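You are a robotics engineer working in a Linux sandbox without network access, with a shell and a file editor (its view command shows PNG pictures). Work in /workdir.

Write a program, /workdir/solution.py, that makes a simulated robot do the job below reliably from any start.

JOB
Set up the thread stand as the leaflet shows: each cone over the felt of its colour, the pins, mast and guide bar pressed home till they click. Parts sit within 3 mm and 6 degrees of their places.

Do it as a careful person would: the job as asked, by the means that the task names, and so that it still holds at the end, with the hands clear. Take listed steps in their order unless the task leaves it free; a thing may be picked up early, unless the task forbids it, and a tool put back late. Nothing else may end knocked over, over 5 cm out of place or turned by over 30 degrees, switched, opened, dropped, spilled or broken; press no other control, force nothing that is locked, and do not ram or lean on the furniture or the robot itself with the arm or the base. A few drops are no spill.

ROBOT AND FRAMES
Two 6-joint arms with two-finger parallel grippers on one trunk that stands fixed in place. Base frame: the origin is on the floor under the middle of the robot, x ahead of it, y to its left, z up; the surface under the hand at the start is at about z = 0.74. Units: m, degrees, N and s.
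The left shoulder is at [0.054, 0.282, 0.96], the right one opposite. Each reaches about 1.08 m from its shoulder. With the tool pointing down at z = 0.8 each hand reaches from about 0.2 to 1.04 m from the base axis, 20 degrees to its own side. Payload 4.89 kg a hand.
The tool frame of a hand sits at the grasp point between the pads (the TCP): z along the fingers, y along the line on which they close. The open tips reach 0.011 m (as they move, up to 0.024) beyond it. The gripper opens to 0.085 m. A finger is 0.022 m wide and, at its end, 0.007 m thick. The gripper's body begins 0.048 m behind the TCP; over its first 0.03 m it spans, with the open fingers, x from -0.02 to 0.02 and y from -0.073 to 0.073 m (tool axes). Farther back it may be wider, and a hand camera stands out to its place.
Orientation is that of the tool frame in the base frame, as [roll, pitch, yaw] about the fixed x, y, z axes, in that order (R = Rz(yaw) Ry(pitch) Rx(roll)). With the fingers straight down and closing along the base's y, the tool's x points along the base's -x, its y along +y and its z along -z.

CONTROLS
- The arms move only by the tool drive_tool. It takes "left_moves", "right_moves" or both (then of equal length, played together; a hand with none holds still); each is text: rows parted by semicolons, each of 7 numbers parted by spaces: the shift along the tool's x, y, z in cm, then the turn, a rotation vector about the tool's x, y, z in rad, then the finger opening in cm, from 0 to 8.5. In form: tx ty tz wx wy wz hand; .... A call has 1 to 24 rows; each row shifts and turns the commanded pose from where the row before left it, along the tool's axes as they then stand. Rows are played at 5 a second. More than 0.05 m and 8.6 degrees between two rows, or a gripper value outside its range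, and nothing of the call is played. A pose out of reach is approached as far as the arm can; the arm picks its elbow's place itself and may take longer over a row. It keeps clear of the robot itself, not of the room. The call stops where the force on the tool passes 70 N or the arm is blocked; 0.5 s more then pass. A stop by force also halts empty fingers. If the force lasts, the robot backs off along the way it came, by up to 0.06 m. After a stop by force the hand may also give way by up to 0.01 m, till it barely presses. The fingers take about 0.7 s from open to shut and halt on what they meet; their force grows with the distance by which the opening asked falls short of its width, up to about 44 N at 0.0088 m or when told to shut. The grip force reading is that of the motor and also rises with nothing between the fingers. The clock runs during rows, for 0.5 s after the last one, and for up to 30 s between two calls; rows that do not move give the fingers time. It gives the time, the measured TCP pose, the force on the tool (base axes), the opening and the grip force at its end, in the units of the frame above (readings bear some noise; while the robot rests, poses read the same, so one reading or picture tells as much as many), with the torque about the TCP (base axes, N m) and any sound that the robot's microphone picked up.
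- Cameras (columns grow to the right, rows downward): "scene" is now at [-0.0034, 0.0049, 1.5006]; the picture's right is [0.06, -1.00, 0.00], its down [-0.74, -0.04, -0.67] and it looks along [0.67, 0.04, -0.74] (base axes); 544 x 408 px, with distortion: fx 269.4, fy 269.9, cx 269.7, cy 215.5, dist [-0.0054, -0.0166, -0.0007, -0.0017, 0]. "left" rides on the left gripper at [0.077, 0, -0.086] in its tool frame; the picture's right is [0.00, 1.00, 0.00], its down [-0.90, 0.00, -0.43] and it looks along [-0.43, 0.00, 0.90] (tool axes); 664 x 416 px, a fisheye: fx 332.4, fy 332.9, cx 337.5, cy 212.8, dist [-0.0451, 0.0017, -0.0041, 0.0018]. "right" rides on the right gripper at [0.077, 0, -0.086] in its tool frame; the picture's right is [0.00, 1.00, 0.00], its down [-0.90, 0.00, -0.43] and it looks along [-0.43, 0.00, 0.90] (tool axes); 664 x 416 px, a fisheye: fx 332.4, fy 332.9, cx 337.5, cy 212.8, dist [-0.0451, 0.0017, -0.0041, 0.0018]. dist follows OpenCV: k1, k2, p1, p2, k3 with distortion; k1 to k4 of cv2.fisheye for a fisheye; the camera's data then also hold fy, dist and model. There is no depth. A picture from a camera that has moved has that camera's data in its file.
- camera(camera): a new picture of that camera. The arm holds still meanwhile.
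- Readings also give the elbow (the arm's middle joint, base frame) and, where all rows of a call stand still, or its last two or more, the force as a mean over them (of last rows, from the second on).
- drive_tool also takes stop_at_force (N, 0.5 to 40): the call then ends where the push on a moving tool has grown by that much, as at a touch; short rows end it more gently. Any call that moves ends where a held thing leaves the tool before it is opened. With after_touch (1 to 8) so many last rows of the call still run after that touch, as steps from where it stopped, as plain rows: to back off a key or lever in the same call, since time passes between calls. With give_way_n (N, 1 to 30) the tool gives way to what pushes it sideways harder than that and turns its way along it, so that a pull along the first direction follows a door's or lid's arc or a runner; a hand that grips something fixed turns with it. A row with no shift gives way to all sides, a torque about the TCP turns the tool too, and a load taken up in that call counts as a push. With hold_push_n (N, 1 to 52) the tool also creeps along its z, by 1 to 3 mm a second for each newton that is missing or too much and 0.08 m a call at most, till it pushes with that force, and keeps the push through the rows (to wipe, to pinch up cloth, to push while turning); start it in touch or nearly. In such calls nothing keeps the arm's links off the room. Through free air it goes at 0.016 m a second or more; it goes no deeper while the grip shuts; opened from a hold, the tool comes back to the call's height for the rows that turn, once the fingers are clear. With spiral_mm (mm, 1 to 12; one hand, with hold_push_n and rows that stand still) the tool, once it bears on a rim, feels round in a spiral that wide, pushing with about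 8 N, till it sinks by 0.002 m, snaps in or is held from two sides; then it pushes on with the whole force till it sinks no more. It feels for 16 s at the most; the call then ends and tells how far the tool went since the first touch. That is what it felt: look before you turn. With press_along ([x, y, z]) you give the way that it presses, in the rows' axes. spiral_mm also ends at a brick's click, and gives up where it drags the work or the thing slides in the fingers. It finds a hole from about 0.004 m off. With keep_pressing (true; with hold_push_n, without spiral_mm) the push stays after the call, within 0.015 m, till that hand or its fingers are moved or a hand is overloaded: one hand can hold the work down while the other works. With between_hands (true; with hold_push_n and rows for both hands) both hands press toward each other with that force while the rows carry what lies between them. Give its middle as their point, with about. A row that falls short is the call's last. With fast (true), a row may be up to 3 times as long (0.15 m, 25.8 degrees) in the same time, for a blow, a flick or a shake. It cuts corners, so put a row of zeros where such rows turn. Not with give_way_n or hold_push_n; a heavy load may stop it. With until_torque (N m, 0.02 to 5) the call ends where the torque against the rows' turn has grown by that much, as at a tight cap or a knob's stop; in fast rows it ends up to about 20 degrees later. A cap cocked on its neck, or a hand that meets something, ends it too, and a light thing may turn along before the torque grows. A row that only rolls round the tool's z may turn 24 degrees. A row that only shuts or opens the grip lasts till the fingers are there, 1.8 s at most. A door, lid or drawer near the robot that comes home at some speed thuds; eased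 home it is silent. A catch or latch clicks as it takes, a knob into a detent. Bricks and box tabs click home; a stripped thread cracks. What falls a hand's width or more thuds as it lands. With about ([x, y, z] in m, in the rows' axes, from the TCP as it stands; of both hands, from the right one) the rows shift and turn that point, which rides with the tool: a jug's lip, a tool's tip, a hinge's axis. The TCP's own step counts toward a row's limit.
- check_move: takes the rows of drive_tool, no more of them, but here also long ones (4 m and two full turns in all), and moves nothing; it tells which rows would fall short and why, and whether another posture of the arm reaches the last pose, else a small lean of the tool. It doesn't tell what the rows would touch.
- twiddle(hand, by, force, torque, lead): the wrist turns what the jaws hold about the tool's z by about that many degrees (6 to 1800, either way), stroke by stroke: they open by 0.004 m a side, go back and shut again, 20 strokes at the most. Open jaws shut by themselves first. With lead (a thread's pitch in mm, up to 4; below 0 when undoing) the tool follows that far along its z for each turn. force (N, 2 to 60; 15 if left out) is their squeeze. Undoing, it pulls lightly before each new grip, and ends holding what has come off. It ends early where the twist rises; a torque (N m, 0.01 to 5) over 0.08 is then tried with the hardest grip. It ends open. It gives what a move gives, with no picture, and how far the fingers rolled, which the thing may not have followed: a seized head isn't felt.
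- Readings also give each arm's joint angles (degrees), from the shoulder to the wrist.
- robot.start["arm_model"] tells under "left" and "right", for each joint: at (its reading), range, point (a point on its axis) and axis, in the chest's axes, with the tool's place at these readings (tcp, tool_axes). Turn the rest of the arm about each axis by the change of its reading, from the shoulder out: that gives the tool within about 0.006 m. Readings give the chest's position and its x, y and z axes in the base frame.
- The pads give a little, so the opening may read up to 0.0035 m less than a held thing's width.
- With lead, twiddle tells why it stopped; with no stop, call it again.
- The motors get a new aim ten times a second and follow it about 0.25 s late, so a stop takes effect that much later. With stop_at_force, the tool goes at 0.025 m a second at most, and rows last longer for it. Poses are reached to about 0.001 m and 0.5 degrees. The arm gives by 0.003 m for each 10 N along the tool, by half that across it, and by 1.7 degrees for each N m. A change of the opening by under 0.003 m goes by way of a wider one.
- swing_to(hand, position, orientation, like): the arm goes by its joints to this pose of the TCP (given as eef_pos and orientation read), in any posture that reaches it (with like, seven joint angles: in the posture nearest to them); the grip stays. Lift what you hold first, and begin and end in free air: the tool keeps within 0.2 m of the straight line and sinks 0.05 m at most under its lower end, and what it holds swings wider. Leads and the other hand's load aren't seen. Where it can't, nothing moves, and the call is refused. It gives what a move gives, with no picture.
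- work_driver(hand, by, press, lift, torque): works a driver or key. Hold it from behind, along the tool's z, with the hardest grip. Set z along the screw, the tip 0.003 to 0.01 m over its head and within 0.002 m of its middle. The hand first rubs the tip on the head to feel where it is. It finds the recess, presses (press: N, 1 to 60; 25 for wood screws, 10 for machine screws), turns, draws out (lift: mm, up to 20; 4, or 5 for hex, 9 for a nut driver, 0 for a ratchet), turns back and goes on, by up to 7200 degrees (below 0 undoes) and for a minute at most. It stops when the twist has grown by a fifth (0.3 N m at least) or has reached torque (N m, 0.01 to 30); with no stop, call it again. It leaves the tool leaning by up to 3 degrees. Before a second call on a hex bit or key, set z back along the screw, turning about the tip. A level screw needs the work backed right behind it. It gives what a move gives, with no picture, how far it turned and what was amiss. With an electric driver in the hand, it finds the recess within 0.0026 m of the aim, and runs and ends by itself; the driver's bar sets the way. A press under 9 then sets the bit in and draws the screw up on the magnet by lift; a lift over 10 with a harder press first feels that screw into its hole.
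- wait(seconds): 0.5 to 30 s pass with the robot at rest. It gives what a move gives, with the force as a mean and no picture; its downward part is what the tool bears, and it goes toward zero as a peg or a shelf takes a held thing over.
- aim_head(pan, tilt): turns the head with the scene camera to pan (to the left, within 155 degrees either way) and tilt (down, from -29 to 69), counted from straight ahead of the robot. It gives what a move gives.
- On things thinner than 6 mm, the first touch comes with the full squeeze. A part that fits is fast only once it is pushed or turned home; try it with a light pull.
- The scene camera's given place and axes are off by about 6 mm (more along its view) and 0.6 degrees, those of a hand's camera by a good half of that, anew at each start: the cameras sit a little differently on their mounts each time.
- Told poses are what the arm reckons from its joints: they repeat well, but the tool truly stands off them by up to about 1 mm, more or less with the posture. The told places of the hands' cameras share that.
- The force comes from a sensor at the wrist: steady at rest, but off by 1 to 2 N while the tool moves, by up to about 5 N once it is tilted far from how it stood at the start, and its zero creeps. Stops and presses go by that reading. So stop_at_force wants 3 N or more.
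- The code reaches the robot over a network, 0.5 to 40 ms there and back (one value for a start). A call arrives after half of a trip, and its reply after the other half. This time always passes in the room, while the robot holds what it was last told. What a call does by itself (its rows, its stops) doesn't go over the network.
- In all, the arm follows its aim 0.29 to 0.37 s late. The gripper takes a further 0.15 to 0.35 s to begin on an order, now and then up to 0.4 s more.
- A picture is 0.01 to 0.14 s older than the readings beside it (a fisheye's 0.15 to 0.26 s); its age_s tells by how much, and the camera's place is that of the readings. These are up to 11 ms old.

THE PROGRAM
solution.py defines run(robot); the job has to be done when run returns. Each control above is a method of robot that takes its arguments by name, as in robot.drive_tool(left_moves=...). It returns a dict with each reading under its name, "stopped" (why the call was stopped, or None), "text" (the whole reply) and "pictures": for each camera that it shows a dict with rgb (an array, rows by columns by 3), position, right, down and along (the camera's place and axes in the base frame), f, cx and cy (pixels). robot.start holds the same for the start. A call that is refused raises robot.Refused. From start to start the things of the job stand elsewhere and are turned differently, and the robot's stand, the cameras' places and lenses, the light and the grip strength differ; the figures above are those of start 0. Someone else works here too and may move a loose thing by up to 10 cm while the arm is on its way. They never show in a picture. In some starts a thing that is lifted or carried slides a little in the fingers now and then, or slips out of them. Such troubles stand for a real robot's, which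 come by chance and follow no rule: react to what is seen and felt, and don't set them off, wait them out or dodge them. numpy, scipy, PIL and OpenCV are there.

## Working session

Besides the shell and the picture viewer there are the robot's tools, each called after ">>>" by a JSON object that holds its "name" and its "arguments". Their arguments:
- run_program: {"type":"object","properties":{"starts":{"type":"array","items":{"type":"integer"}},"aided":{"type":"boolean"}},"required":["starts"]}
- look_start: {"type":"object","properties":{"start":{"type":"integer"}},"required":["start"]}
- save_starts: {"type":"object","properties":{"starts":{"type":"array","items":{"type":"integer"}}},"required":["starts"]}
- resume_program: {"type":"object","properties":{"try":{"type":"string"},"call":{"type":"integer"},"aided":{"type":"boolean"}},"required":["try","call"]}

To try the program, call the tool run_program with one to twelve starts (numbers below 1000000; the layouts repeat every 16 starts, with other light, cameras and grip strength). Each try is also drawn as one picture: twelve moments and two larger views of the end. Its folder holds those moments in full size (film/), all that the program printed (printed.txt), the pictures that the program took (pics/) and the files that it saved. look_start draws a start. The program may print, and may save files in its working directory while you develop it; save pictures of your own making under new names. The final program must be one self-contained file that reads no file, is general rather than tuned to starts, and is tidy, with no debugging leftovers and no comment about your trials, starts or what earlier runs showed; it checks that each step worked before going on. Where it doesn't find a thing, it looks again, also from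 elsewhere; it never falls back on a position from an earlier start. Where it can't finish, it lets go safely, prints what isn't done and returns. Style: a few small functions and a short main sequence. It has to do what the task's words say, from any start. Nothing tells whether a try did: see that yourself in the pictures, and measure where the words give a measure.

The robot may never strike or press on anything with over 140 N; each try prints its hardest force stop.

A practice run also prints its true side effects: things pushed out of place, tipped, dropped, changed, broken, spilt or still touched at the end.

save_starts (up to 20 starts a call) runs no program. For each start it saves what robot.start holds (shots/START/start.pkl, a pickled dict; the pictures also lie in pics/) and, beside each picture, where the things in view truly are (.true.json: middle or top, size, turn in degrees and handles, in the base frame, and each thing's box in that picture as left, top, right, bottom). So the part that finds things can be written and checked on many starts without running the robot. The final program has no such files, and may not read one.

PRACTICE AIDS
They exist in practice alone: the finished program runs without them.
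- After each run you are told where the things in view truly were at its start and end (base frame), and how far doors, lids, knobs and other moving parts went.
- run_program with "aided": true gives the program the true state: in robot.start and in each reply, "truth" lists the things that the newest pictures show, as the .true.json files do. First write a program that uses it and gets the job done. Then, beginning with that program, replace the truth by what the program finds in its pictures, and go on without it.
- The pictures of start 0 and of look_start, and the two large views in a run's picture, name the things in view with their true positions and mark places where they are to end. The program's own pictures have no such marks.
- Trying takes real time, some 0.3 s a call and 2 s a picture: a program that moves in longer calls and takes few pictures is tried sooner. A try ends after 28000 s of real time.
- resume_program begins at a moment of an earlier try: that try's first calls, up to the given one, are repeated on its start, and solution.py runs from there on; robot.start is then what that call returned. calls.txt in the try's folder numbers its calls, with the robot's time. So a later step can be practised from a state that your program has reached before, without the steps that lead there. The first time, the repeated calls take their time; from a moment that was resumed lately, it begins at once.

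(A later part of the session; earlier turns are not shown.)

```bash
        arm, hold, tip = plan(world, part, seat)
        planned = part.pose
        arm.opening = way.opening
        world.go(arm, raised(tipped(planned @ hold, tip), rise))
        if not measure_part(world, arm.look(), part):
            raise Trouble(f"the {part.kind} is not where it was")
        if apart(part.pose, planned) < 0.012:
            break
    else:
        raise Trouble(f"the {part.kind} does not stay put")
    tool = tipped(part.pose @ hold, tip)
    arm.settle(raised(tool, rise - 0.02), 0.0008)
    if arm.drive([tool], 0.008, stop_at_force=6):
        arm.drive([raised(arm.pose, rise)])
        raise Trouble(f"the fingers met something beside the {part.kind}")
    arm.set_fingers(0)
    arm.grip = inv(hold if tip else inv(part.pose) @ arm.pose)
    log_grip("shut", arm, part)  #D
    if not way.width - 0.004 < arm.gap < way.width + 0.008:
        arm.set_fingers(way.opening)
        arm.drive([raised(arm.pose, rise)])
        raise Trouble(f"the fingers did not get the {part.kind}")
    arm.part, part.place, part.carrier = part, None, None
    arm.move([raised(arm.pose, 0.016)], 0.006)
    arm.move([raised(arm.pose, 0.02)], 0.02)
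    return arm


def measure_grip(arm, view):
    """Update how the held part sits in the fingers."""
    pivot = arm.pose @ frame((0, 0, 0.012))
    pose, share = refine(view, LOOKS[arm.part.kind], arm.pose @ arm.grip,
                         (1, 0.5, 1, 0.1, 1, 0.3), (10, 6, 3, 3), pivot)
    log_grip(f"in hand {share:.2f}", arm, arm.part, pose)  #D
    if share > 0.35:
        arm.grip = inv(arm.pose) @ pose
    view.hide(placed(pose, LOOKS[arm.part.kind]))


def align(world, arm, seat):
    """Bring the held part just over its seat, by pictures of both; gives the seat's pose."""
    way = way_of(arm.part.kind)
    for _ in range(4):
        part, arm.part = arm.part, None
        spun = best_placing(world, arm, part.kind, seat, arm.grip, stack_cloud(world, part, seat))[1]
        arm.part = part
        world.go(arm, raised(world.base.pose @ spun @ inv(arm.grip), way.stroke + 0.014))
        view = arm.look()
        measure_grip(arm, view)
        base = measure_base(world, view, anywhere=True)
        if base is None:
            raise Trouble("the base is not where it was")
        goal = base @ spun
        if np.linalg.norm((arm.pose @ arm.grip - goal)[:2, 3]) < 0.008:
            return goal
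    raise Trouble("the base does not stay put")


def lower(arm, goal):
    """Lower the held part till it meets something; gives how far it then is above the goal."""
    left = (arm.pose @ arm.grip - goal)[2, 3]
    arm.drive([raised(arm.pose, -left - 0.008)], 0.005, stop_at_force=4)
    log_grip("lowered", arm, arm.part, goal=goal)  #D
    return (arm.pose @ arm.grip - goal)[2, 3]


def press(arm, force, **options):
    arm.drive([], still=8, hold_push_n=force, press_along=list(-arm.pose[2, :3]), **options)


POKES = [(0, 0)] + [(r * np.cos(a), r * np.sin(a)) for r, n in ((0.0014, 6), (0.0028, 12))
                    for a in np.arange(n) * 2 * np.pi / n]


def insert(arm, goal):
    """Lower the part onto its seat, feeling for the hole if need be, and press it home."""
    kind = arm.part.kind
    way = way_of(kind)
    arm.heard = ""
    for poke in POKES:
        arm.settle(shifted(goal @ inv(arm.grip), (*poke, way.stroke + 0.004)), 0.0003)
        log_grip("aimed", arm, arm.part, goal=goal)  #D
        left = lower(arm, goal)
        if left > 0.008 and kind not in ("pin", "mast"):
            press(arm, 6, spiral_mm=4)
            left = lower(arm, goal)
        if left < 0.008:
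            break
    else:
        raise Trouble(f"the {kind} does not go in")
    if way.clicks:
        for force in (25, 35):
            if "snap" not in arm.heard:
                press(arm, force)
                log_grip("pressed", arm, arm.part, goal=goal)  #D
        if "snap" not in arm.heard:
            raise Trouble(f"the {kind} did not click")


def release(world, arm, seat):
    part, way = arm.part, way_of(arm.part.kind)
    arm.set_fingers(way.opening)
    arm.part, part.place, part.carrier = None, seat, world.base
    top = max(CORNERS[part.kind][:, 2].max(), 0 if way.clicks else way.stroke)
    arm.move([raised(arm.pose, top - way.tips + 0.025)], 0.02)
    view = arm.look()
    measure_base(world, view)
    pose, share = refine(view, LOOKS[part.kind], part.pose, (2, 2, 1, 0.05, 0.05, 2), (5, 3, 3))
    log_thing("seated", part, share, pose)  #D


def let_go(world, arm):
    if arm.part:
        arm.set_fingers(0.06)
        arm.part = None


def fit(world, kind, seat):
    for _ in range(3):
        try:
            choice = [p for p in world.parts if p.kind == kind and p.carrier is not world.base]
            part = max(choice, key=lambda p: p.known)
            if not part.known:
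                for arm in world.arms:
                    world.park(arm)
                score, pose = world.spot(world.overview(), part)
                if score < 0.36:
                    raise Trouble(f"the {kind} is not to be seen")
                part.place = pose
            arm = pick(world, part, seat)
            insert(arm, align(world, arm, seat))
            release(world, arm, seat)
            return True
        except Trouble as trouble:
            print(f"{kind}: {trouble}")
            for arm in world.arms:
                if arm.part:  #D
                    arm.robot.wait(seconds=2); arm.look(); log_all(world.overview())  #D
                let_go(world, arm)
            if not part.carrier:
                part.place = None
    return False


def steps():
    """The leaflet's steps: (kind of part, its seat on the base)."""
    row_of = [(kind.format(colour), at) for kind in ("pin", "holder", "{} cone", "cap")
              for colour, at in FELTS.items()]
    return [(kind, frame((x / 1000, y / 1000, way_of(kind).seat)))
            for kind, (x, y) in row_of + [("mast", SLOT), ("bar", SLOT)]]


def run(robot):
    robot = Logged(robot)  #D
    world = World(robot)
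    prepare(world)
    for kind, seat in steps():
        if not fit(world, kind, seat):
            print("not done:", kind)
    for arm in world.arms:
        world.park(arm)
    log_all(world.overview()); robot.save()  #D
E
cat > src/z_debug.py <<'E'


# ---- development logging (stripped from the final program)
import pickle, time
NAMES={'thread stand base':'base','black cone holder':'holder','blue spool cap':'cap','spool pin':'pin','flat mast':'mast','orange guide bar':'bar','wooden pin block':'block',**{c+' thread cone':c+' cone' for c in FELTS}}
DBG=dict(truth=[],clock=0,calls=0,views=[])
np.set_printoptions(precision=4,suppress=True,linewidth=200)
class Logged:
    def __init__(s,r): s.r=r; s.start=r.start; s.Refused=r.Refused
    def __getattr__(s,n):
        def f(**k):
            rep=getattr(s.r,n)(**k); DBG['calls']+=1; DBG['clock']=rep.get('clock',DBG['clock'])
            if n=='camera': DBG['truth']=rep.get('truth') or []
            return rep
        return f
    def save(s): pickle.dump(DBG['views'],open('views.pkl','wb'))
def log(*a): print(f"[{DBG['calls']} {DBG['clock']:.0f}s]",*a,flush=True)
def nearest_truth(kind,pose):
    c=apply(pose,(0,0,CORNERS[kind][:,2].max()/2))
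    T=[o for o in DBG['truth'] if NAMES.get(o['name'])==kind]
    if not T: return None,None
    o=min(T,key=lambda o:np.linalg.norm(c-o['centre'])); return o,(c-o['centre'])*1000
def log_thing(tag,thing,score,pose=None):
    pose=pose if pose is not None else (thing.pose if thing.known else None)
    if pose is None: return log(tag,thing.kind,f'{score:.2f} unknown')
    o,e=nearest_truth(thing.kind,pose)
    s=f" err {e.round(1)} yaw {(yaw_of(pose)-o['yaw']+90)%180-90:.1f} tilt {o['tilt']}" if o else ''
    log(tag,thing.kind,f'{score:.2f}',pose[:3,3].round(4),f'{yaw_of(pose):.1f}'+s)
def log_grip(tag,arm,part,pose=None,goal=None):
    now=arm.pose@arm.grip; s=f'gap {arm.gap} F {arm.force}'
    if pose is not None:
        d=inv(arm.pose)@pose@inv(arm.grip); s+=f' shift {(arm.pose[:3,:3].T@(pose-now)[:3,3]*1000).round(1)} rot {np.degrees(rotvec_of(d)).round(1)}'
        o,e=nearest_truth(part.kind,pose)
        if o: s+=f" err(tool) {(arm.pose[:3,:3].T@e).round(1)} prior err {(arm.pose[:3,:3].T@nearest_truth(part.kind,now)[1]).round(1)} tilt {o['tilt']} vs {tilt_of(pose):.1f}"
    if goal is not None: s+=f' off {((now-goal)[:3,3]*1000).round(1)}'
    log(tag,part.kind,s,arm.heard)
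def log_drive(arm,reply,options):
    if reply.get('heard') or (reply['stopped'] and not options) or 'spiral_mm' in options:
        log('  drive',arm.name,arm.pose[:3,3].round(3),'gap',arm.gap,'heard',reply.get('heard'),'|',(reply['stopped'] or '')[:150],reply.get(f'the {arm.name} tool went since the first touch',''))
def log_view(arm,reply,view):
    DBG['views'].append(dict(n=DBG['calls'],cam=arm.name if arm else 'scene',truth=DBG['truth'],lens={k:v for k,v in view.lens.items() if k!='rgb'},cam_pose=view.pose,
        pose=arm and arm.pose,gap=arm and arm.gap,kind=arm and arm.part and arm.part.kind,grip=arm and arm.grip))
    pickle.dump(DBG['views'],open('views.pkl','wb'))
def log_all(view):
    log('truth',[(NAMES.get(o['name'],o['name']),o['centre'],o['tilt']) for o in DBG['truth']])
E
cat > dev/build.py <<'E'
import glob,sys,re
final=len(sys.argv)>1 and sys.argv[1]=='final'
s=''.join(open(f).read() for f in sorted(glob.glob('/workdir/src/[a-y]_*.py' if final else '/workdir/src/[a-z]_*.py')))
if final: s=''.join(l for l in s.splitlines(True) if not l.rstrip().endswith('#D'))
open('/workdir/solution.py','w').write(s); compile(s,'solution.py','exec'); print(len(s.splitlines()),'lines')
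E
sed -i 's/\[a-y\]_/[a-z]_/' dev/load.py
sed -i '/if False else None/d' src/c_arm.py
cat > dev/t.py <<'E'
exec(open('dev/load.py').read())
class R: pass
_log=log
for s in range(16):
    r=R(); r.start=pickle.load(open(f'shots/{s}/start.pkl','rb')); w=World(r)
    DBG['truth']=json.load(open(f'shots/{s}/pics/000_scene.true.json'))['things']
    out=[]; log=lambda *a: out.append(' '.join(map(str,a)))
    t0=time.time(); survey(w,View(r.start['pictures']['scene']))
    print(s,f'{time.time()-t0:.1f}s leaflet',w.leaflet.pose[:2,3].round(3),round(yaw_of(w.leaflet.pose)),[o for o in out if 'ends' in o or 'unknown' in o],round(yaw_of(w.block.pose)))
    # exact places for planning
    used=[]
    for t in [w.base,w.block]+[p for p in w.parts if not p.carrier]:
        T=[o for o in DBG['truth'] if NAMES[o['name']]==t.kind and o not in used]
        if T: t.place=tpose(T[0]); used.append(T[0])
    out.clear(); t0=time.time()
    for kind,seat in steps():
        p=[p for p in w.parts if p.kind==kind and p.carrier is not w.base][0]
        try: plan(w,p,seat)
        except Trouble as e: out.append('plan FAIL: '+kind+' '+str(p.pose[:2,3])+' cost 100 ')
        p.place,p.carrier=seat,w.base
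    print('   ',f'{time.time()-t0:.0f}s',' | '.join(o[5:].replace('lean 0 ','').replace('tip 0 ','').replace('cost ','').replace('left','L').replace('right','R').replace('roll ','r') for o in out))
E
python3 dev/t.py
```

```text
0 3.4s leaflet [ 0.956 -0.007] 1 ['block ends [-0.    0.09]'] -102
    2s pin: L 0.1 r1 | pin: L 0.2 r-0 | pin: L 0.4 r14 | holder: L 0.8 r-0 | holder: R 0.8 r-7 | holder: L 0.8 r-3 | yellow cone: R 0.6 r-1 | green cone: R 0.7 r4 | red cone: L 0.7 r-6 | cap: R 0.3 r-6 | cap: R 0.4 r-1 | cap: R 0.2 r4 | mast: L 1.3 r12 | bar: R 1.9 r-40
1 3.5s leaflet [1.049 0.052] 2 ['block ends [-0.01  0.14]'] -84
    2s pin: L 0.4 r-6 | pin: L 0.4 r-5 | pin: L 0.6 r-5 | holder: L 0.8 r7 | holder: L 0.7 r-2 | holder: L 0.8 r-4 | yellow cone: R 4.2 lean 16 r-6 | green cone: R 1.1 r5 | red cone: L 0.8 r-7 | cap: R 7.1 lean 30 r-26 | cap: L 1.1 r27 | cap: R 0.8 r5 | mast: L 1.5 r-4 | bar: L 3.3 tip 8 r-44
2 3.2s leaflet [1.028 0.067] 1 ['block ends [0.02 0.14]', 'survey cap 0.00 unknown'] -84
    3s pin: R 0.5 r6 | pin: R 0.5 r3 | pin: L 0.8 r-14 | holder: L 0.9 r-7 | holder: L 0.9 r-3 | holder: L 1.0 r-5 | yellow cone: R 0.8 r-7 | green cone: R 0.8 r-3 | red cone: R 0.9 r3 | cap: R 0.5 r-7 | cap: R 0.5 r3 | cap: R 0.6 r-6 | mast: L 1.7 r-13 | bar: L 3.4 tip 8 r-82
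3 4.2s leaflet [0.966 0.178] -7 ['block ends [-0.02  0.12]'] -108
    3s pin: L 0.2 r-6 | pin: L 0.3 r-7 | pin: L 0.5 r21 | holder: L 0.8 r-2 | holder: L 0.8 r-4 | holder: L 0.8 r-7 | yellow cone: R 0.7 r-4 | green cone: L 0.6 r-2 | red cone: L 0.7 r7 | cap: R 0.3 r6 | cap: R 0.2 r6 | cap: L 1.9 lean 8 r-6 | mast: L 1.4 r19 | bar: L 2.2 r67
4 3.5s leaflet [1.03  0.011] -5 ['block ends [0.01 0.13]'] -102
    2s pin: L 0.7 r-6 | pin: L 0.7 r-7 | pin: L 0.8 r8 | holder: R 0.8 r3 | holder: L 1.0 r6 | holder: L 4.3 lean 16 r-18 | yellow cone: L 1.5 r-55 | green cone: R 0.8 r-4 | red cone: R 0.8 r4 | cap: R 0.5 r2 | cap: R 0.4 r-0 | cap: R 0.4 r6 | mast: L 1.7 r7 | bar: L 1.7 r72
5 3.9s leaflet [0.916 0.113] -2 ['block ends [0.01 0.14]'] -96
    3s pin: L 0.3 r-3 | pin: L 0.2 r-2 | pin: L 0.2 r-2 | holder: R 0.8 r-2 | holder: R 1.1 r-38 | holder: L 0.8 r-1 | yellow cone: L 0.6 r0 | green cone: R 0.7 r-4 | red cone: R 0.7 r-1 | cap: L 0.3 r1 | cap: R 0.3 r-1 | cap: R 0.4 r-3 | mast: L 1.2 r-2 | bar: L 1.7 r25
6 4.1s leaflet [0.94  0.185] 1 ['block ends [0.04 0.15]'] -78
    3s pin: L 0.1 r-7 | pin: L 0.2 r-6 | pin: L 0.3 r-6 | holder: R 0.7 r1 | holder: R 0.7 r5 | holder: L 0.8 r-3 | yellow cone: R 2.4 lean 8 r2 | green cone: R 0.6 r-3 | red cone: R 0.6 r-0 | cap: R 0.3 r-3 | cap: L 0.3 r14 | cap: R 0.2 r-5 | mast: L 1.2 r-5 | bar: R 2.2 r-55
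7 3.9s leaflet [ 1.006 -0.067] 0 ['block ends [0.   0.16]'] -90
    2s pin: R 0.4 r6 | pin: L 0.8 r6 | pin: L 0.9 r-8 | holder: L 1.0 r-1 | holder: L 1.1 r6 | holder: L 7.4 lean 30 r38 | yellow cone: R 0.7 r-4 | green cone: R 0.6 r-3 | red cone: R 0.7 r-4 | cap: R 0.4 r6 | cap: R 0.3 r-3 | cap: R 0.2 r-5 | mast: L 1.8 r-7 | bar: L 1.6 r77
8 3.4s leaflet [0.972 0.03 ] 2 ['block ends [-0.02  0.13]'] -108
    3s pin: L 0.1 r7 | pin: L 0.2 r5 | pin: L 0.4 r19 | holder: L 0.9 r2 | holder: L 0.8 r-2 | holder: L 0.8 r7 | yellow cone: L 0.8 r-7 | green cone: L 1.5 r-84 | red cone: R 0.7 r2 | cap: R 1.0 r-5 | cap: L 0.2 r-3 | cap: R 0.2 r9 | mast: L 1.3 r17 | bar: L 4.1 tip -8 r73
9 3.8s leaflet [1.063 0.005] -9 ['block ends [-0.01  0.08]'] -120
    2s pin: L 0.6 r5 | pin: L 0.6 r4 | pin: L 0.7 r17 | holder: R 1.0 r4 | holder: L 0.9 r-1 | holder: L 0.9 r6 | yellow cone: R 1.0 r-6 | green cone: R 1.0 r-5 | red cone: R 0.9 r2 | cap: R 0.7 r7 | cap: R 2.2 lean 8 r3 | cap: R 0.6 r2 | mast: L 3.7 lean 8 r17 | bar: R 1.8 r-77
10 3.4s leaflet [0.96  0.113] -2 ['block ends [0.06 0.1 ]'] -90
    3s pin: L 0.2 r-1 | pin: L 0.2 r-1 | pin: L 0.4 r-1 | holder: R 0.7 r0 | holder: L 0.7 r-1 | holder: L 0.8 r3 | yellow cone: L 0.7 r-1 | green cone: L 0.6 r-2 | red cone: R 0.7 r-3 | cap: L 0.2 r-0 | cap: R 0.3 r-7 | cap: R 0.2 r-4 | mast: L 1.2 r-1 | bar: R 1.8 r-25
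11 3.2s leaflet [ 1.02  -0.082] 1 ['block ends [0.01 0.13]', 'survey cap 0.00 unknown'] -84
    2s pin: L 0.2 r-3 | pin: L 0.2 r-2 | pin: L 0.5 r-15 | holder: R 0.8 r-3 | holder: L 0.8 r7 | holder: R 0.9 r-7 | yellow cone: R 0.6 r1 | green cone: R 0.7 r-5 | red cone: L 0.7 r6 | cap: R 0.3 r-12 | cap: R 0.2 r4 | cap: R 0.2 r-7 | mast: L 1.3 r-14 | bar: R 4.0 tip 8 r-74
12 3.9s leaflet [1.059 0.007] 3 ['block ends [-0.02  0.14]', 'survey holder 0.35 unknown'] -90
    3s pin: L 0.7 r-7 | pin: L 0.7 r-7 | pin: L 0.8 r-6 | holder: L 4.9 lean 16 r0 | holder: L 1.0 r-4 | holder: L 5.0 lean 16 r53 | yellow cone: R 4.0 lean 8 r-5 | green cone: R 0.9 r5 | red cone: R 4.0 lean 16 r-7 | cap: R 3.0 lean 8 r9 | cap: R 0.5 r-1 | cap: R 0.5 r-1 | mast: L 3.3 lean 8 r-6 | bar: L 1.3 r-12
13 3.7s leaflet [0.89  0.129] 1 ['block ends [-0.    0.05]'] -96
    3s pin: L 0.1 r1 | pin: L 0.2 r0 | pin: L 0.3 r0 | holder: L 0.9 r4 | holder: L 0.8 r1 | holder: L 1.0 r-25 | yellow cone: R 0.7 r-3 | green cone: R 0.6 r-1 | red cone: R 0.7 r-7 | cap: L 0.1 r-0 | cap: R 0.3 r2 | cap: R 0.3 r-5 | mast: L 1.1 r0 | bar: R 2.0 r-63
14 3.0s leaflet [ 1.007 -0.021] 11 ['block ends [0.  0.1]'] -96
    3s pin: L 0.2 r2 | pin: L 0.2 r2 | pin: L 0.3 r2 | holder: R 0.8 r-4 | holder: L 0.8 r4 | holder: L 0.7 r-2 | yellow cone: R 0.6 r-3 | green cone: R 0.7 r-0 | red cone: R 0.7 r-2 | cap: R 0.3 r-7 | cap: R 0.2 r0 | cap: R 0.2 r7 | mast: L 1.2 r1 | bar: L 4.1 r87
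15 4.2s leaflet [0.931 0.163] -5 ['block ends [0.02 0.21]'] -90
    2s pin: L 0.7 r4 | pin: L 0.7 r3 | pin: L 0.8 r3 | holder: L 1.1 r5 | holder: L 1.3 r-37 | holder: L 1.1 r6 | yellow cone: R 0.7 r1 | green cone: R 0.7 r3 | red cone: R 0.6 r-4 | cap: R 0.2 r1 | cap: R 0.6 r-43 | cap: R 0.3 r0 | mast: L 1.7 r3 | bar: L 1.6 r60
```

```bash
cd /workdir; python3 dev/build.py
```

```text
1086 lines
```

>>> {"name": "run_program", "arguments": {"starts": [0,1,2], "aided": true}}

```text
start 0: the program crashed; ended at 15 s after 6 calls; force stops 0; side effects: none; picture: runs/004_start0/film.png
truly, at the start (base frame, m): thread stand base middle [0.695, 0.058, 0.749], turned -89.0 degrees; black cone holder middle [0.826, 0.428, 0.757], turned -139.0 degrees; yellow thread cone middle [0.86, -0.289, 0.774], turned -164.0 degrees; blue spool cap middle [0.69, -0.341, 0.747], turned 16.0 degrees; black cone holder middle [0.565, 0.278, 0.757], turned -143.0 degrees; green thread cone middle [0.454, -0.112, 0.774], turned 33.0 degrees; blue spool cap middle [0.794, -0.134, 0.747], turned 12.0 degrees; black cone holder middle [0.599, 0.426, 0.757], turned -102.0 degrees; red thread cone middle [0.538, 0.09, 0.774], turned 180.0 degrees; blue spool cap middle [0.789, -0.317, 0.747], turned -66.0 degrees; spool pin middle [0.666, 0.308, 0.804], turned -104.0 degrees; spool pin middle [0.719, 0.294, 0.804], turned -104.0 degrees; spool pin middle [0.772, 0.281, 0.804], turned -104.0 degrees; flat mast middle [0.835, 0.264, 0.832], turned -104.0 degrees; orange guide bar middle [0.833, 0.015, 0.748], turned -119.0 degrees; wooden pin block middle [0.753, 0.286, 0.752], turned -104.0 degrees
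truly, at the end (base frame, m): thread stand base middle [0.695, 0.058, 0.749], turned -89.0 degrees; black cone holder middle [0.826, 0.428, 0.757], turned -139.0 degrees; yellow thread cone middle [0.86, -0.289, 0.774], turned -164.0 degrees; blue spool cap middle [0.69, -0.341, 0.747], turned 16.0 degrees; black cone holder middle [0.565, 0.278, 0.757], turned -143.0 degrees; green thread cone middle [0.454, -0.112, 0.774], turned 33.0 degrees; blue spool cap middle [0.794, -0.134, 0.747], turned 12.0 degrees; black cone holder middle [0.599, 0.426, 0.757], turned -102.0 degrees; red thread cone middle [0.538, 0.09, 0.774], turned 180.0 degrees; blue spool cap middle [0.789, -0.317, 0.747], turned -66.0 degrees; spool pin middle [0.666, 0.308, 0.804], turned -104.0 degrees; spool pin middle [0.719, 0.294, 0.804], turned -104.0 degrees; spool pin middle [0.772, 0.281, 0.804], turned -104.0 degrees; flat mast middle [0.835, 0.264, 0.832], turned -104.0 degrees; orange guide bar middle [0.833, 0.015, 0.748], turned -119.0 degrees; wooden pin block middle [0.753, 0.286, 0.752], turned -104.0 degrees
[4 6s] survey base 0.73 [0.7136 0.0658 0.74  ] -90.0 err [18.6  7.8  0.3] yaw -1.0 tilt 0
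[4 6s] block ends [0.   0.11]
[4 6s] survey block 0.88 [0.7719 0.2991 0.74  ] -102.0
[4 6s] survey bar 0.67 [0.8612 0.0268 0.74  ] 60.0 err [28.2 11.8  0. ] yaw -1.0 tilt 0
[4 6s] survey yellow cone 0.57 [ 0.8912 -0.2887  0.74  ] 0.0 err [31.2  0.3  0. ] yaw -16.0 tilt 0
[4 6s] survey green cone 0.51 [ 0.4722 -0.1102  0.74  ] 0.0 err [18.2  1.8  0. ] yaw -33.0 tilt 0
[4 6s] survey red cone 0.58 [0.5585 0.0964 0.74  ] 0.0 err [20.5  6.4  0. ] yaw 0.0 tilt 0
[4 6s] survey cap 0.81 [ 0.8151 -0.3143  0.74  ] 0.0 err [26.1  2.7  0. ] yaw 66.0 tilt 0
[4 6s] survey cap 0.78 [ 0.8188 -0.1279  0.74  ] 0.0 err [24.8  6.1  0. ] yaw -12.0 tilt 0
[4 6s] survey cap 0.77 [ 0.713  -0.3377  0.74  ] 0.0 err [23.   3.3  0. ] yaw -16.0 tilt 0
[4 6s] survey holder 0.60 [0.5792 0.2881 0.74  ] 0.0 err [14.2 10.1  0. ] yaw -37.0 tilt 0
[4 6s] survey holder 0.59 [0.6122 0.4384 0.74  ] 0.0 err [13.2 12.4  0. ] yaw -78.0 tilt 0
[4 6s] survey holder 0.52 [0.8459 0.445  0.74  ] 0.0 err [19.9 17.   0. ] yaw -41.0 tilt 0
[4 6s] travel right [0.714 0.066 0.97 ] cost 0.68 top 1.050
Traceback (most recent call last):
  File "solution.py", line 1035, in run
    prepare(world)
    ~~~~~~~^^^^^^^
  File "solution.py", line 751, in prepare
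    calibrate(world, arm)
    ~~~~~~~~~^^^^^^^^^^^^
  File "solution.py", line 700, in calibrate
    view = arm.look()
  File "solution.py", line 528, in look
    self.note(reply)
    ~~~~~~~~~^^^^^^^
  File "solution.py", line 399, in note
    angles = Rotation.from_euler("xyz", reply[self.name + "_orientation"], degrees=True)
                                        ~~~~~^^^^^^^^^^^^^^^^^^^^^^^^^^^^
KeyError: 'right_orientation'

start 1: the program crashed; ended at 14 s after 6 calls; force stops 0; side effects: none; picture: runs/004_start1/film.png
truly, at the start (base frame, m): thread stand base middle [0.648, 0.089, 0.749], turned 24.0 degrees; black cone holder middle [0.551, 0.247, 0.757], turned 124.0 degrees; yellow thread cone middle [0.946, -0.047, 0.774], turned 36.0 degrees; blue spool cap middle [1.044, -0.192, 0.747], turned -74.0 degrees; black cone holder middle [0.672, 0.457, 0.757], turned -12.0 degrees; green thread cone middle [0.688, -0.274, 0.774], turned 101.0 degrees; blue spool cap middle [0.866, 0.015, 0.747], turned 45.0 degrees; black cone holder middle [0.844, 0.432, 0.757], turned -120.0 degrees; red thread cone middle [0.643, -0.129, 0.774], turned 33.0 degrees; blue spool cap middle [0.865, -0.179, 0.747], turned 152.0 degrees; spool pin middle [0.735, 0.314, 0.804], turned -82.0 degrees; spool pin middle [0.79, 0.321, 0.804], turned -82.0 degrees; spool pin middle [0.844, 0.329, 0.804], turned -82.0 degrees; flat mast middle [0.909, 0.338, 0.832], turned -82.0 degrees; orange guide bar middle [0.929, 0.116, 0.748], turned -147.0 degrees; wooden pin block middle [0.825, 0.326, 0.752], turned -82.0 degrees
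truly, at the end (base frame, m): thread stand base middle [0.648, 0.089, 0.749], turned 24.0 degrees; black cone holder middle [0.551, 0.247, 0.757], turned 124.0 degrees; yellow thread cone middle [0.946, -0.047, 0.774], turned 36.0 degrees; blue spool cap middle [1.044, -0.192, 0.747], turned -74.0 degrees; black cone holder middle [0.672, 0.457, 0.757], turned -12.0 degrees; green thread cone middle [0.688, -0.274, 0.774], turned 101.0 degrees; blue spool cap middle [0.866, 0.015, 0.747], turned 45.0 degrees; black cone holder middle [0.844, 0.432, 0.757], turned -120.0 degrees; red thread cone middle [0.643, -0.129, 0.774], turned 33.0 degrees; blue spool cap middle [0.865, -0.179, 0.747], turned 152.0 degrees; spool pin middle [0.735, 0.314, 0.804], turned -82.0 degrees; spool pin middle [0.79, 0.321, 0.804], turned -82.0 degrees; spool pin middle [0.844, 0.329, 0.804], turned -82.0 degrees; flat mast middle [0.909, 0.338, 0.832], turned -82.0 degrees; orange guide bar middle [0.929, 0.116, 0.748], turned -147.0 degrees; wooden pin block middle [0.825, 0.326, 0.752], turned -82.0 degrees
[4 6s] survey base 0.80 [0.6421 0.0832 0.74  ] 24.0 err [-5.9 -5.8  0.2] yaw 0.0 tilt 0
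[4 6s] block ends [0.03 0.16]
[4 6s] survey block 0.81 [0.8207 0.319  0.74  ] -84.0
[4 6s] survey bar 0.63 [0.9255 0.1096 0.74  ] 32.0 err [-3.5 -6.4  0. ] yaw -1.0 tilt 0
[4 6s] survey yellow cone 0.59 [ 0.9493 -0.0559  0.74  ] 0.0 err [ 3.3 -8.9  0. ] yaw -36.0 tilt 0
[4 6s] survey green cone 0.59 [ 0.6902 -0.2851  0.74  ] 0.0 err [  2.2 -11.1   0. ] yaw 79.0 tilt 0
[4 6s] survey red cone 0.60 [ 0.645  -0.1368  0.74  ] 0.0 err [ 2.  -7.8  0. ] yaw -33.0 tilt 0
[4 6s] survey cap 0.83 [0.8632 0.0065 0.74  ] 0.0 err [-2.8 -8.5 -0. ] yaw -45.0 tilt 0
[4 6s] survey cap 0.81 [ 0.8611 -0.1876  0.74  ] 0.0 err [-3.9 -8.6  0. ] yaw 28.0 tilt 0
[4 6s] survey cap 0.81 [ 1.0409 -0.2011  0.74  ] 0.0 err [-3.1 -9.1  0. ] yaw 74.0 tilt 0
[4 6s] survey holder 0.65 [0.6667 0.4493 0.74  ] 0.0 err [-5.3 -7.7  0. ] yaw 12.0 tilt 0
[4 6s] survey holder 0.59 [0.545  0.2413 0.74  ] 0.0 err [-6.  -5.7  0. ] yaw 56.0 tilt 0
[4 6s] survey holder 0.56 [0.839  0.4259 0.74  ] 0.0 err [-5.  -6.1  0. ] yaw -60.0 tilt 0
[4 6s] travel right [0.642 0.083 0.97 ] cost 0.66 top 1.050
Traceback (most recent call last):
  File "solution.py", line 1035, in run
    prepare(world)
    ~~~~~~~^^^^^^^
  File "solution.py", line 751, in prepare
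    calibrate(world, arm)
    ~~~~~~~~~^^^^^^^^^^^^
  File "solution.py", line 700, in calibrate
    view = arm.look()
  File "solution.py", line 528, in look
    self.note(reply)
    ~~~~~~~~~^^^^^^^
  File "solution.py", line 399, in note
    angles = Rotation.from_euler("xyz", reply[self.name + "_orientation"], degrees=True)
                                        ~~~~~^^^^^^^^^^^^^^^^^^^^^^^^^^^^
KeyError: 'right_orientation'

start 2: the program crashed; ended at 14 s after 6 calls; force stops 0; side effects: none; picture: runs/004_start2/film.png
truly, at the start (base frame, m): thread stand base middle [0.59, 0.031, 0.749], turned -3.0 degrees; black cone holder middle [0.737, 0.312, 0.757], turned 69.0 degrees; yellow thread cone middle [0.884, -0.138, 0.774], turned -88.0 degrees; blue spool cap middle [0.798, -0.097, 0.747], turned 36.0 degrees; black cone holder middle [0.52, 0.321, 0.757], turned 82.0 degrees; green thread cone middle [0.602, -0.136, 0.774], turned -177.0 degrees; blue spool cap middle [0.779, -0.317, 0.747], turned 100.0 degrees; black cone holder middle [0.841, 0.43, 0.757], turned 151.0 degrees; red thread cone middle [0.801, 0.066, 0.774], turned -128.0 degrees; blue spool cap middle [0.663, -0.142, 0.747], turned -176.0 degrees; spool pin middle [0.56, 0.168, 0.804], turned -86.0 degrees; spool pin middle [0.615, 0.172, 0.804], turned -86.0 degrees; spool pin middle [0.67, 0.175, 0.804], turned -86.0 degrees; flat mast middle [0.734, 0.179, 0.832], turned -86.0 degrees; orange guide bar middle [0.948, 0.169, 0.748], turned -105.0 degrees; wooden pin block middle [0.65, 0.174, 0.752], turned -86.0 degrees
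truly, at the end (base frame, m): thread stand base middle [0.59, 0.031, 0.749], turned -3.0 degrees; black cone holder middle [0.737, 0.312, 0.757], turned 69.0 degrees; yellow thread cone middle [0.884, -0.138, 0.774], turned -88.0 degrees; blue spool cap middle [0.798, -0.097, 0.747], turned 36.0 degrees; black cone holder middle [0.52, 0.321, 0.757], turned 82.0 degrees; green thread cone middle [0.602, -0.136, 0.774], turned -177.0 degrees; blue spool cap middle [0.779, -0.317, 0.747], turned 100.0 degrees; black cone holder middle [0.841, 0.43, 0.757], turned 151.0 degrees; red thread cone middle [0.801, 0.066, 0.774], turned -128.0 degrees; blue spool cap middle [0.663, -0.142, 0.747], turned -176.0 degrees; spool pin middle [0.56, 0.168, 0.804], turned -86.0 degrees; spool pin middle [0.615, 0.172, 0.804], turned -86.0 degrees; spool pin middle [0.67, 0.175, 0.804], turned -86.0 degrees; flat mast middle [0.734, 0.179, 0.832], turned -86.0 degrees; orange guide bar middle [0.948, 0.169, 0.748], turned -105.0 degrees; wooden pin block middle [0.65, 0.174, 0.752], turned -86.0 degrees
[4 7s] survey base 0.72 [0.5918 0.0339 0.74  ] 0.0 err [1.8 2.9 0.2] yaw 3.0 tilt 0
[4 7s] block ends [-0.    0.14]
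[4 7s] survey block 0.75 [0.6538 0.1766 0.74  ] -84.0
[4 7s] survey bar 0.59 [0.9527 0.1744 0.74  ] 76.0 err [4.7 5.4 0. ] yaw 1.0 tilt 0
[4 7s] survey yellow cone 0.57 [ 0.8947 -0.135   0.74  ] 0.0 err [10.7  3.   0. ] yaw 88.0 tilt 0
[4 7s] survey green cone 0.49 [ 0.612  -0.1371  0.74  ] 0.0 err [10.  -1.1  0. ] yaw -3.0 tilt 0
[4 7s] survey red cone 0.55 [0.8149 0.0692 0.74  ] 0.0 err [13.9  3.2  0. ] yaw -52.0 tilt 0
[4 7s] survey cap 0.76 [ 0.8041 -0.0945  0.74  ] 0.0 err [6.1 2.5 0. ] yaw -36.0 tilt 0
[4 7s] survey cap 0.73 [ 0.7859 -0.3132  0.74  ] 0.0 err [6.9 3.8 0. ] yaw 80.0 tilt 0
[4 7s] survey cap 0.00 unknown
[4 7s] survey holder 0.59 [0.5225 0.3239 0.74  ] 0.0 err [2.5 2.9 0. ] yaw -82.0 tilt 0
[4 7s] survey holder 0.53 [0.7413 0.314  0.74  ] 0.0 err [4.3 2.  0. ] yaw -69.0 tilt 0
[4 7s] survey holder 0.50 [0.846  0.4361 0.74  ] 0.0 err [5.  6.1 0. ] yaw 29.0 tilt 0
[4 7s] travel right [0.592 0.034 0.97 ] cost 0.59 top 1.050
Traceback (most recent call last):
  File "solution.py", line 1035, in run
    prepare(world)
    ~~~~~~~^^^^^^^
  File "solution.py", line 751, in prepare
    calibrate(world, arm)
    ~~~~~~~~~^^^^^^^^^^^^
  File "solution.py", line 700, in calibrate
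    view = arm.look()
  File "solution.py", line 528, in look
    self.note(reply)
    ~~~~~~~~~^^^^^^^
  File "solution.py", line 399, in note
    angles = Rotation.from_euler("xyz", reply[self.name + "_orientation"], degrees=True)
                                        ~~~~~^^^^^^^^^^^^^^^^^^^^^^^^^^^^
KeyError: 'right_orientation'
```

```bash
cd /workdir; ls runs; wc runs/*/printed.txt
```

```text
002_start0
003_start0
004_start0
004_start1
004_start2
   37   392  2654 runs/002_start0/printed.txt
  163  3354 18344 runs/003_start0/printed.txt
   34   322  1963 runs/004_start0/printed.txt
   34   325  1961 runs/004_start1/printed.txt
   34   308  1878 runs/004_start2/printed.txt
  302  4701 26800 total
```

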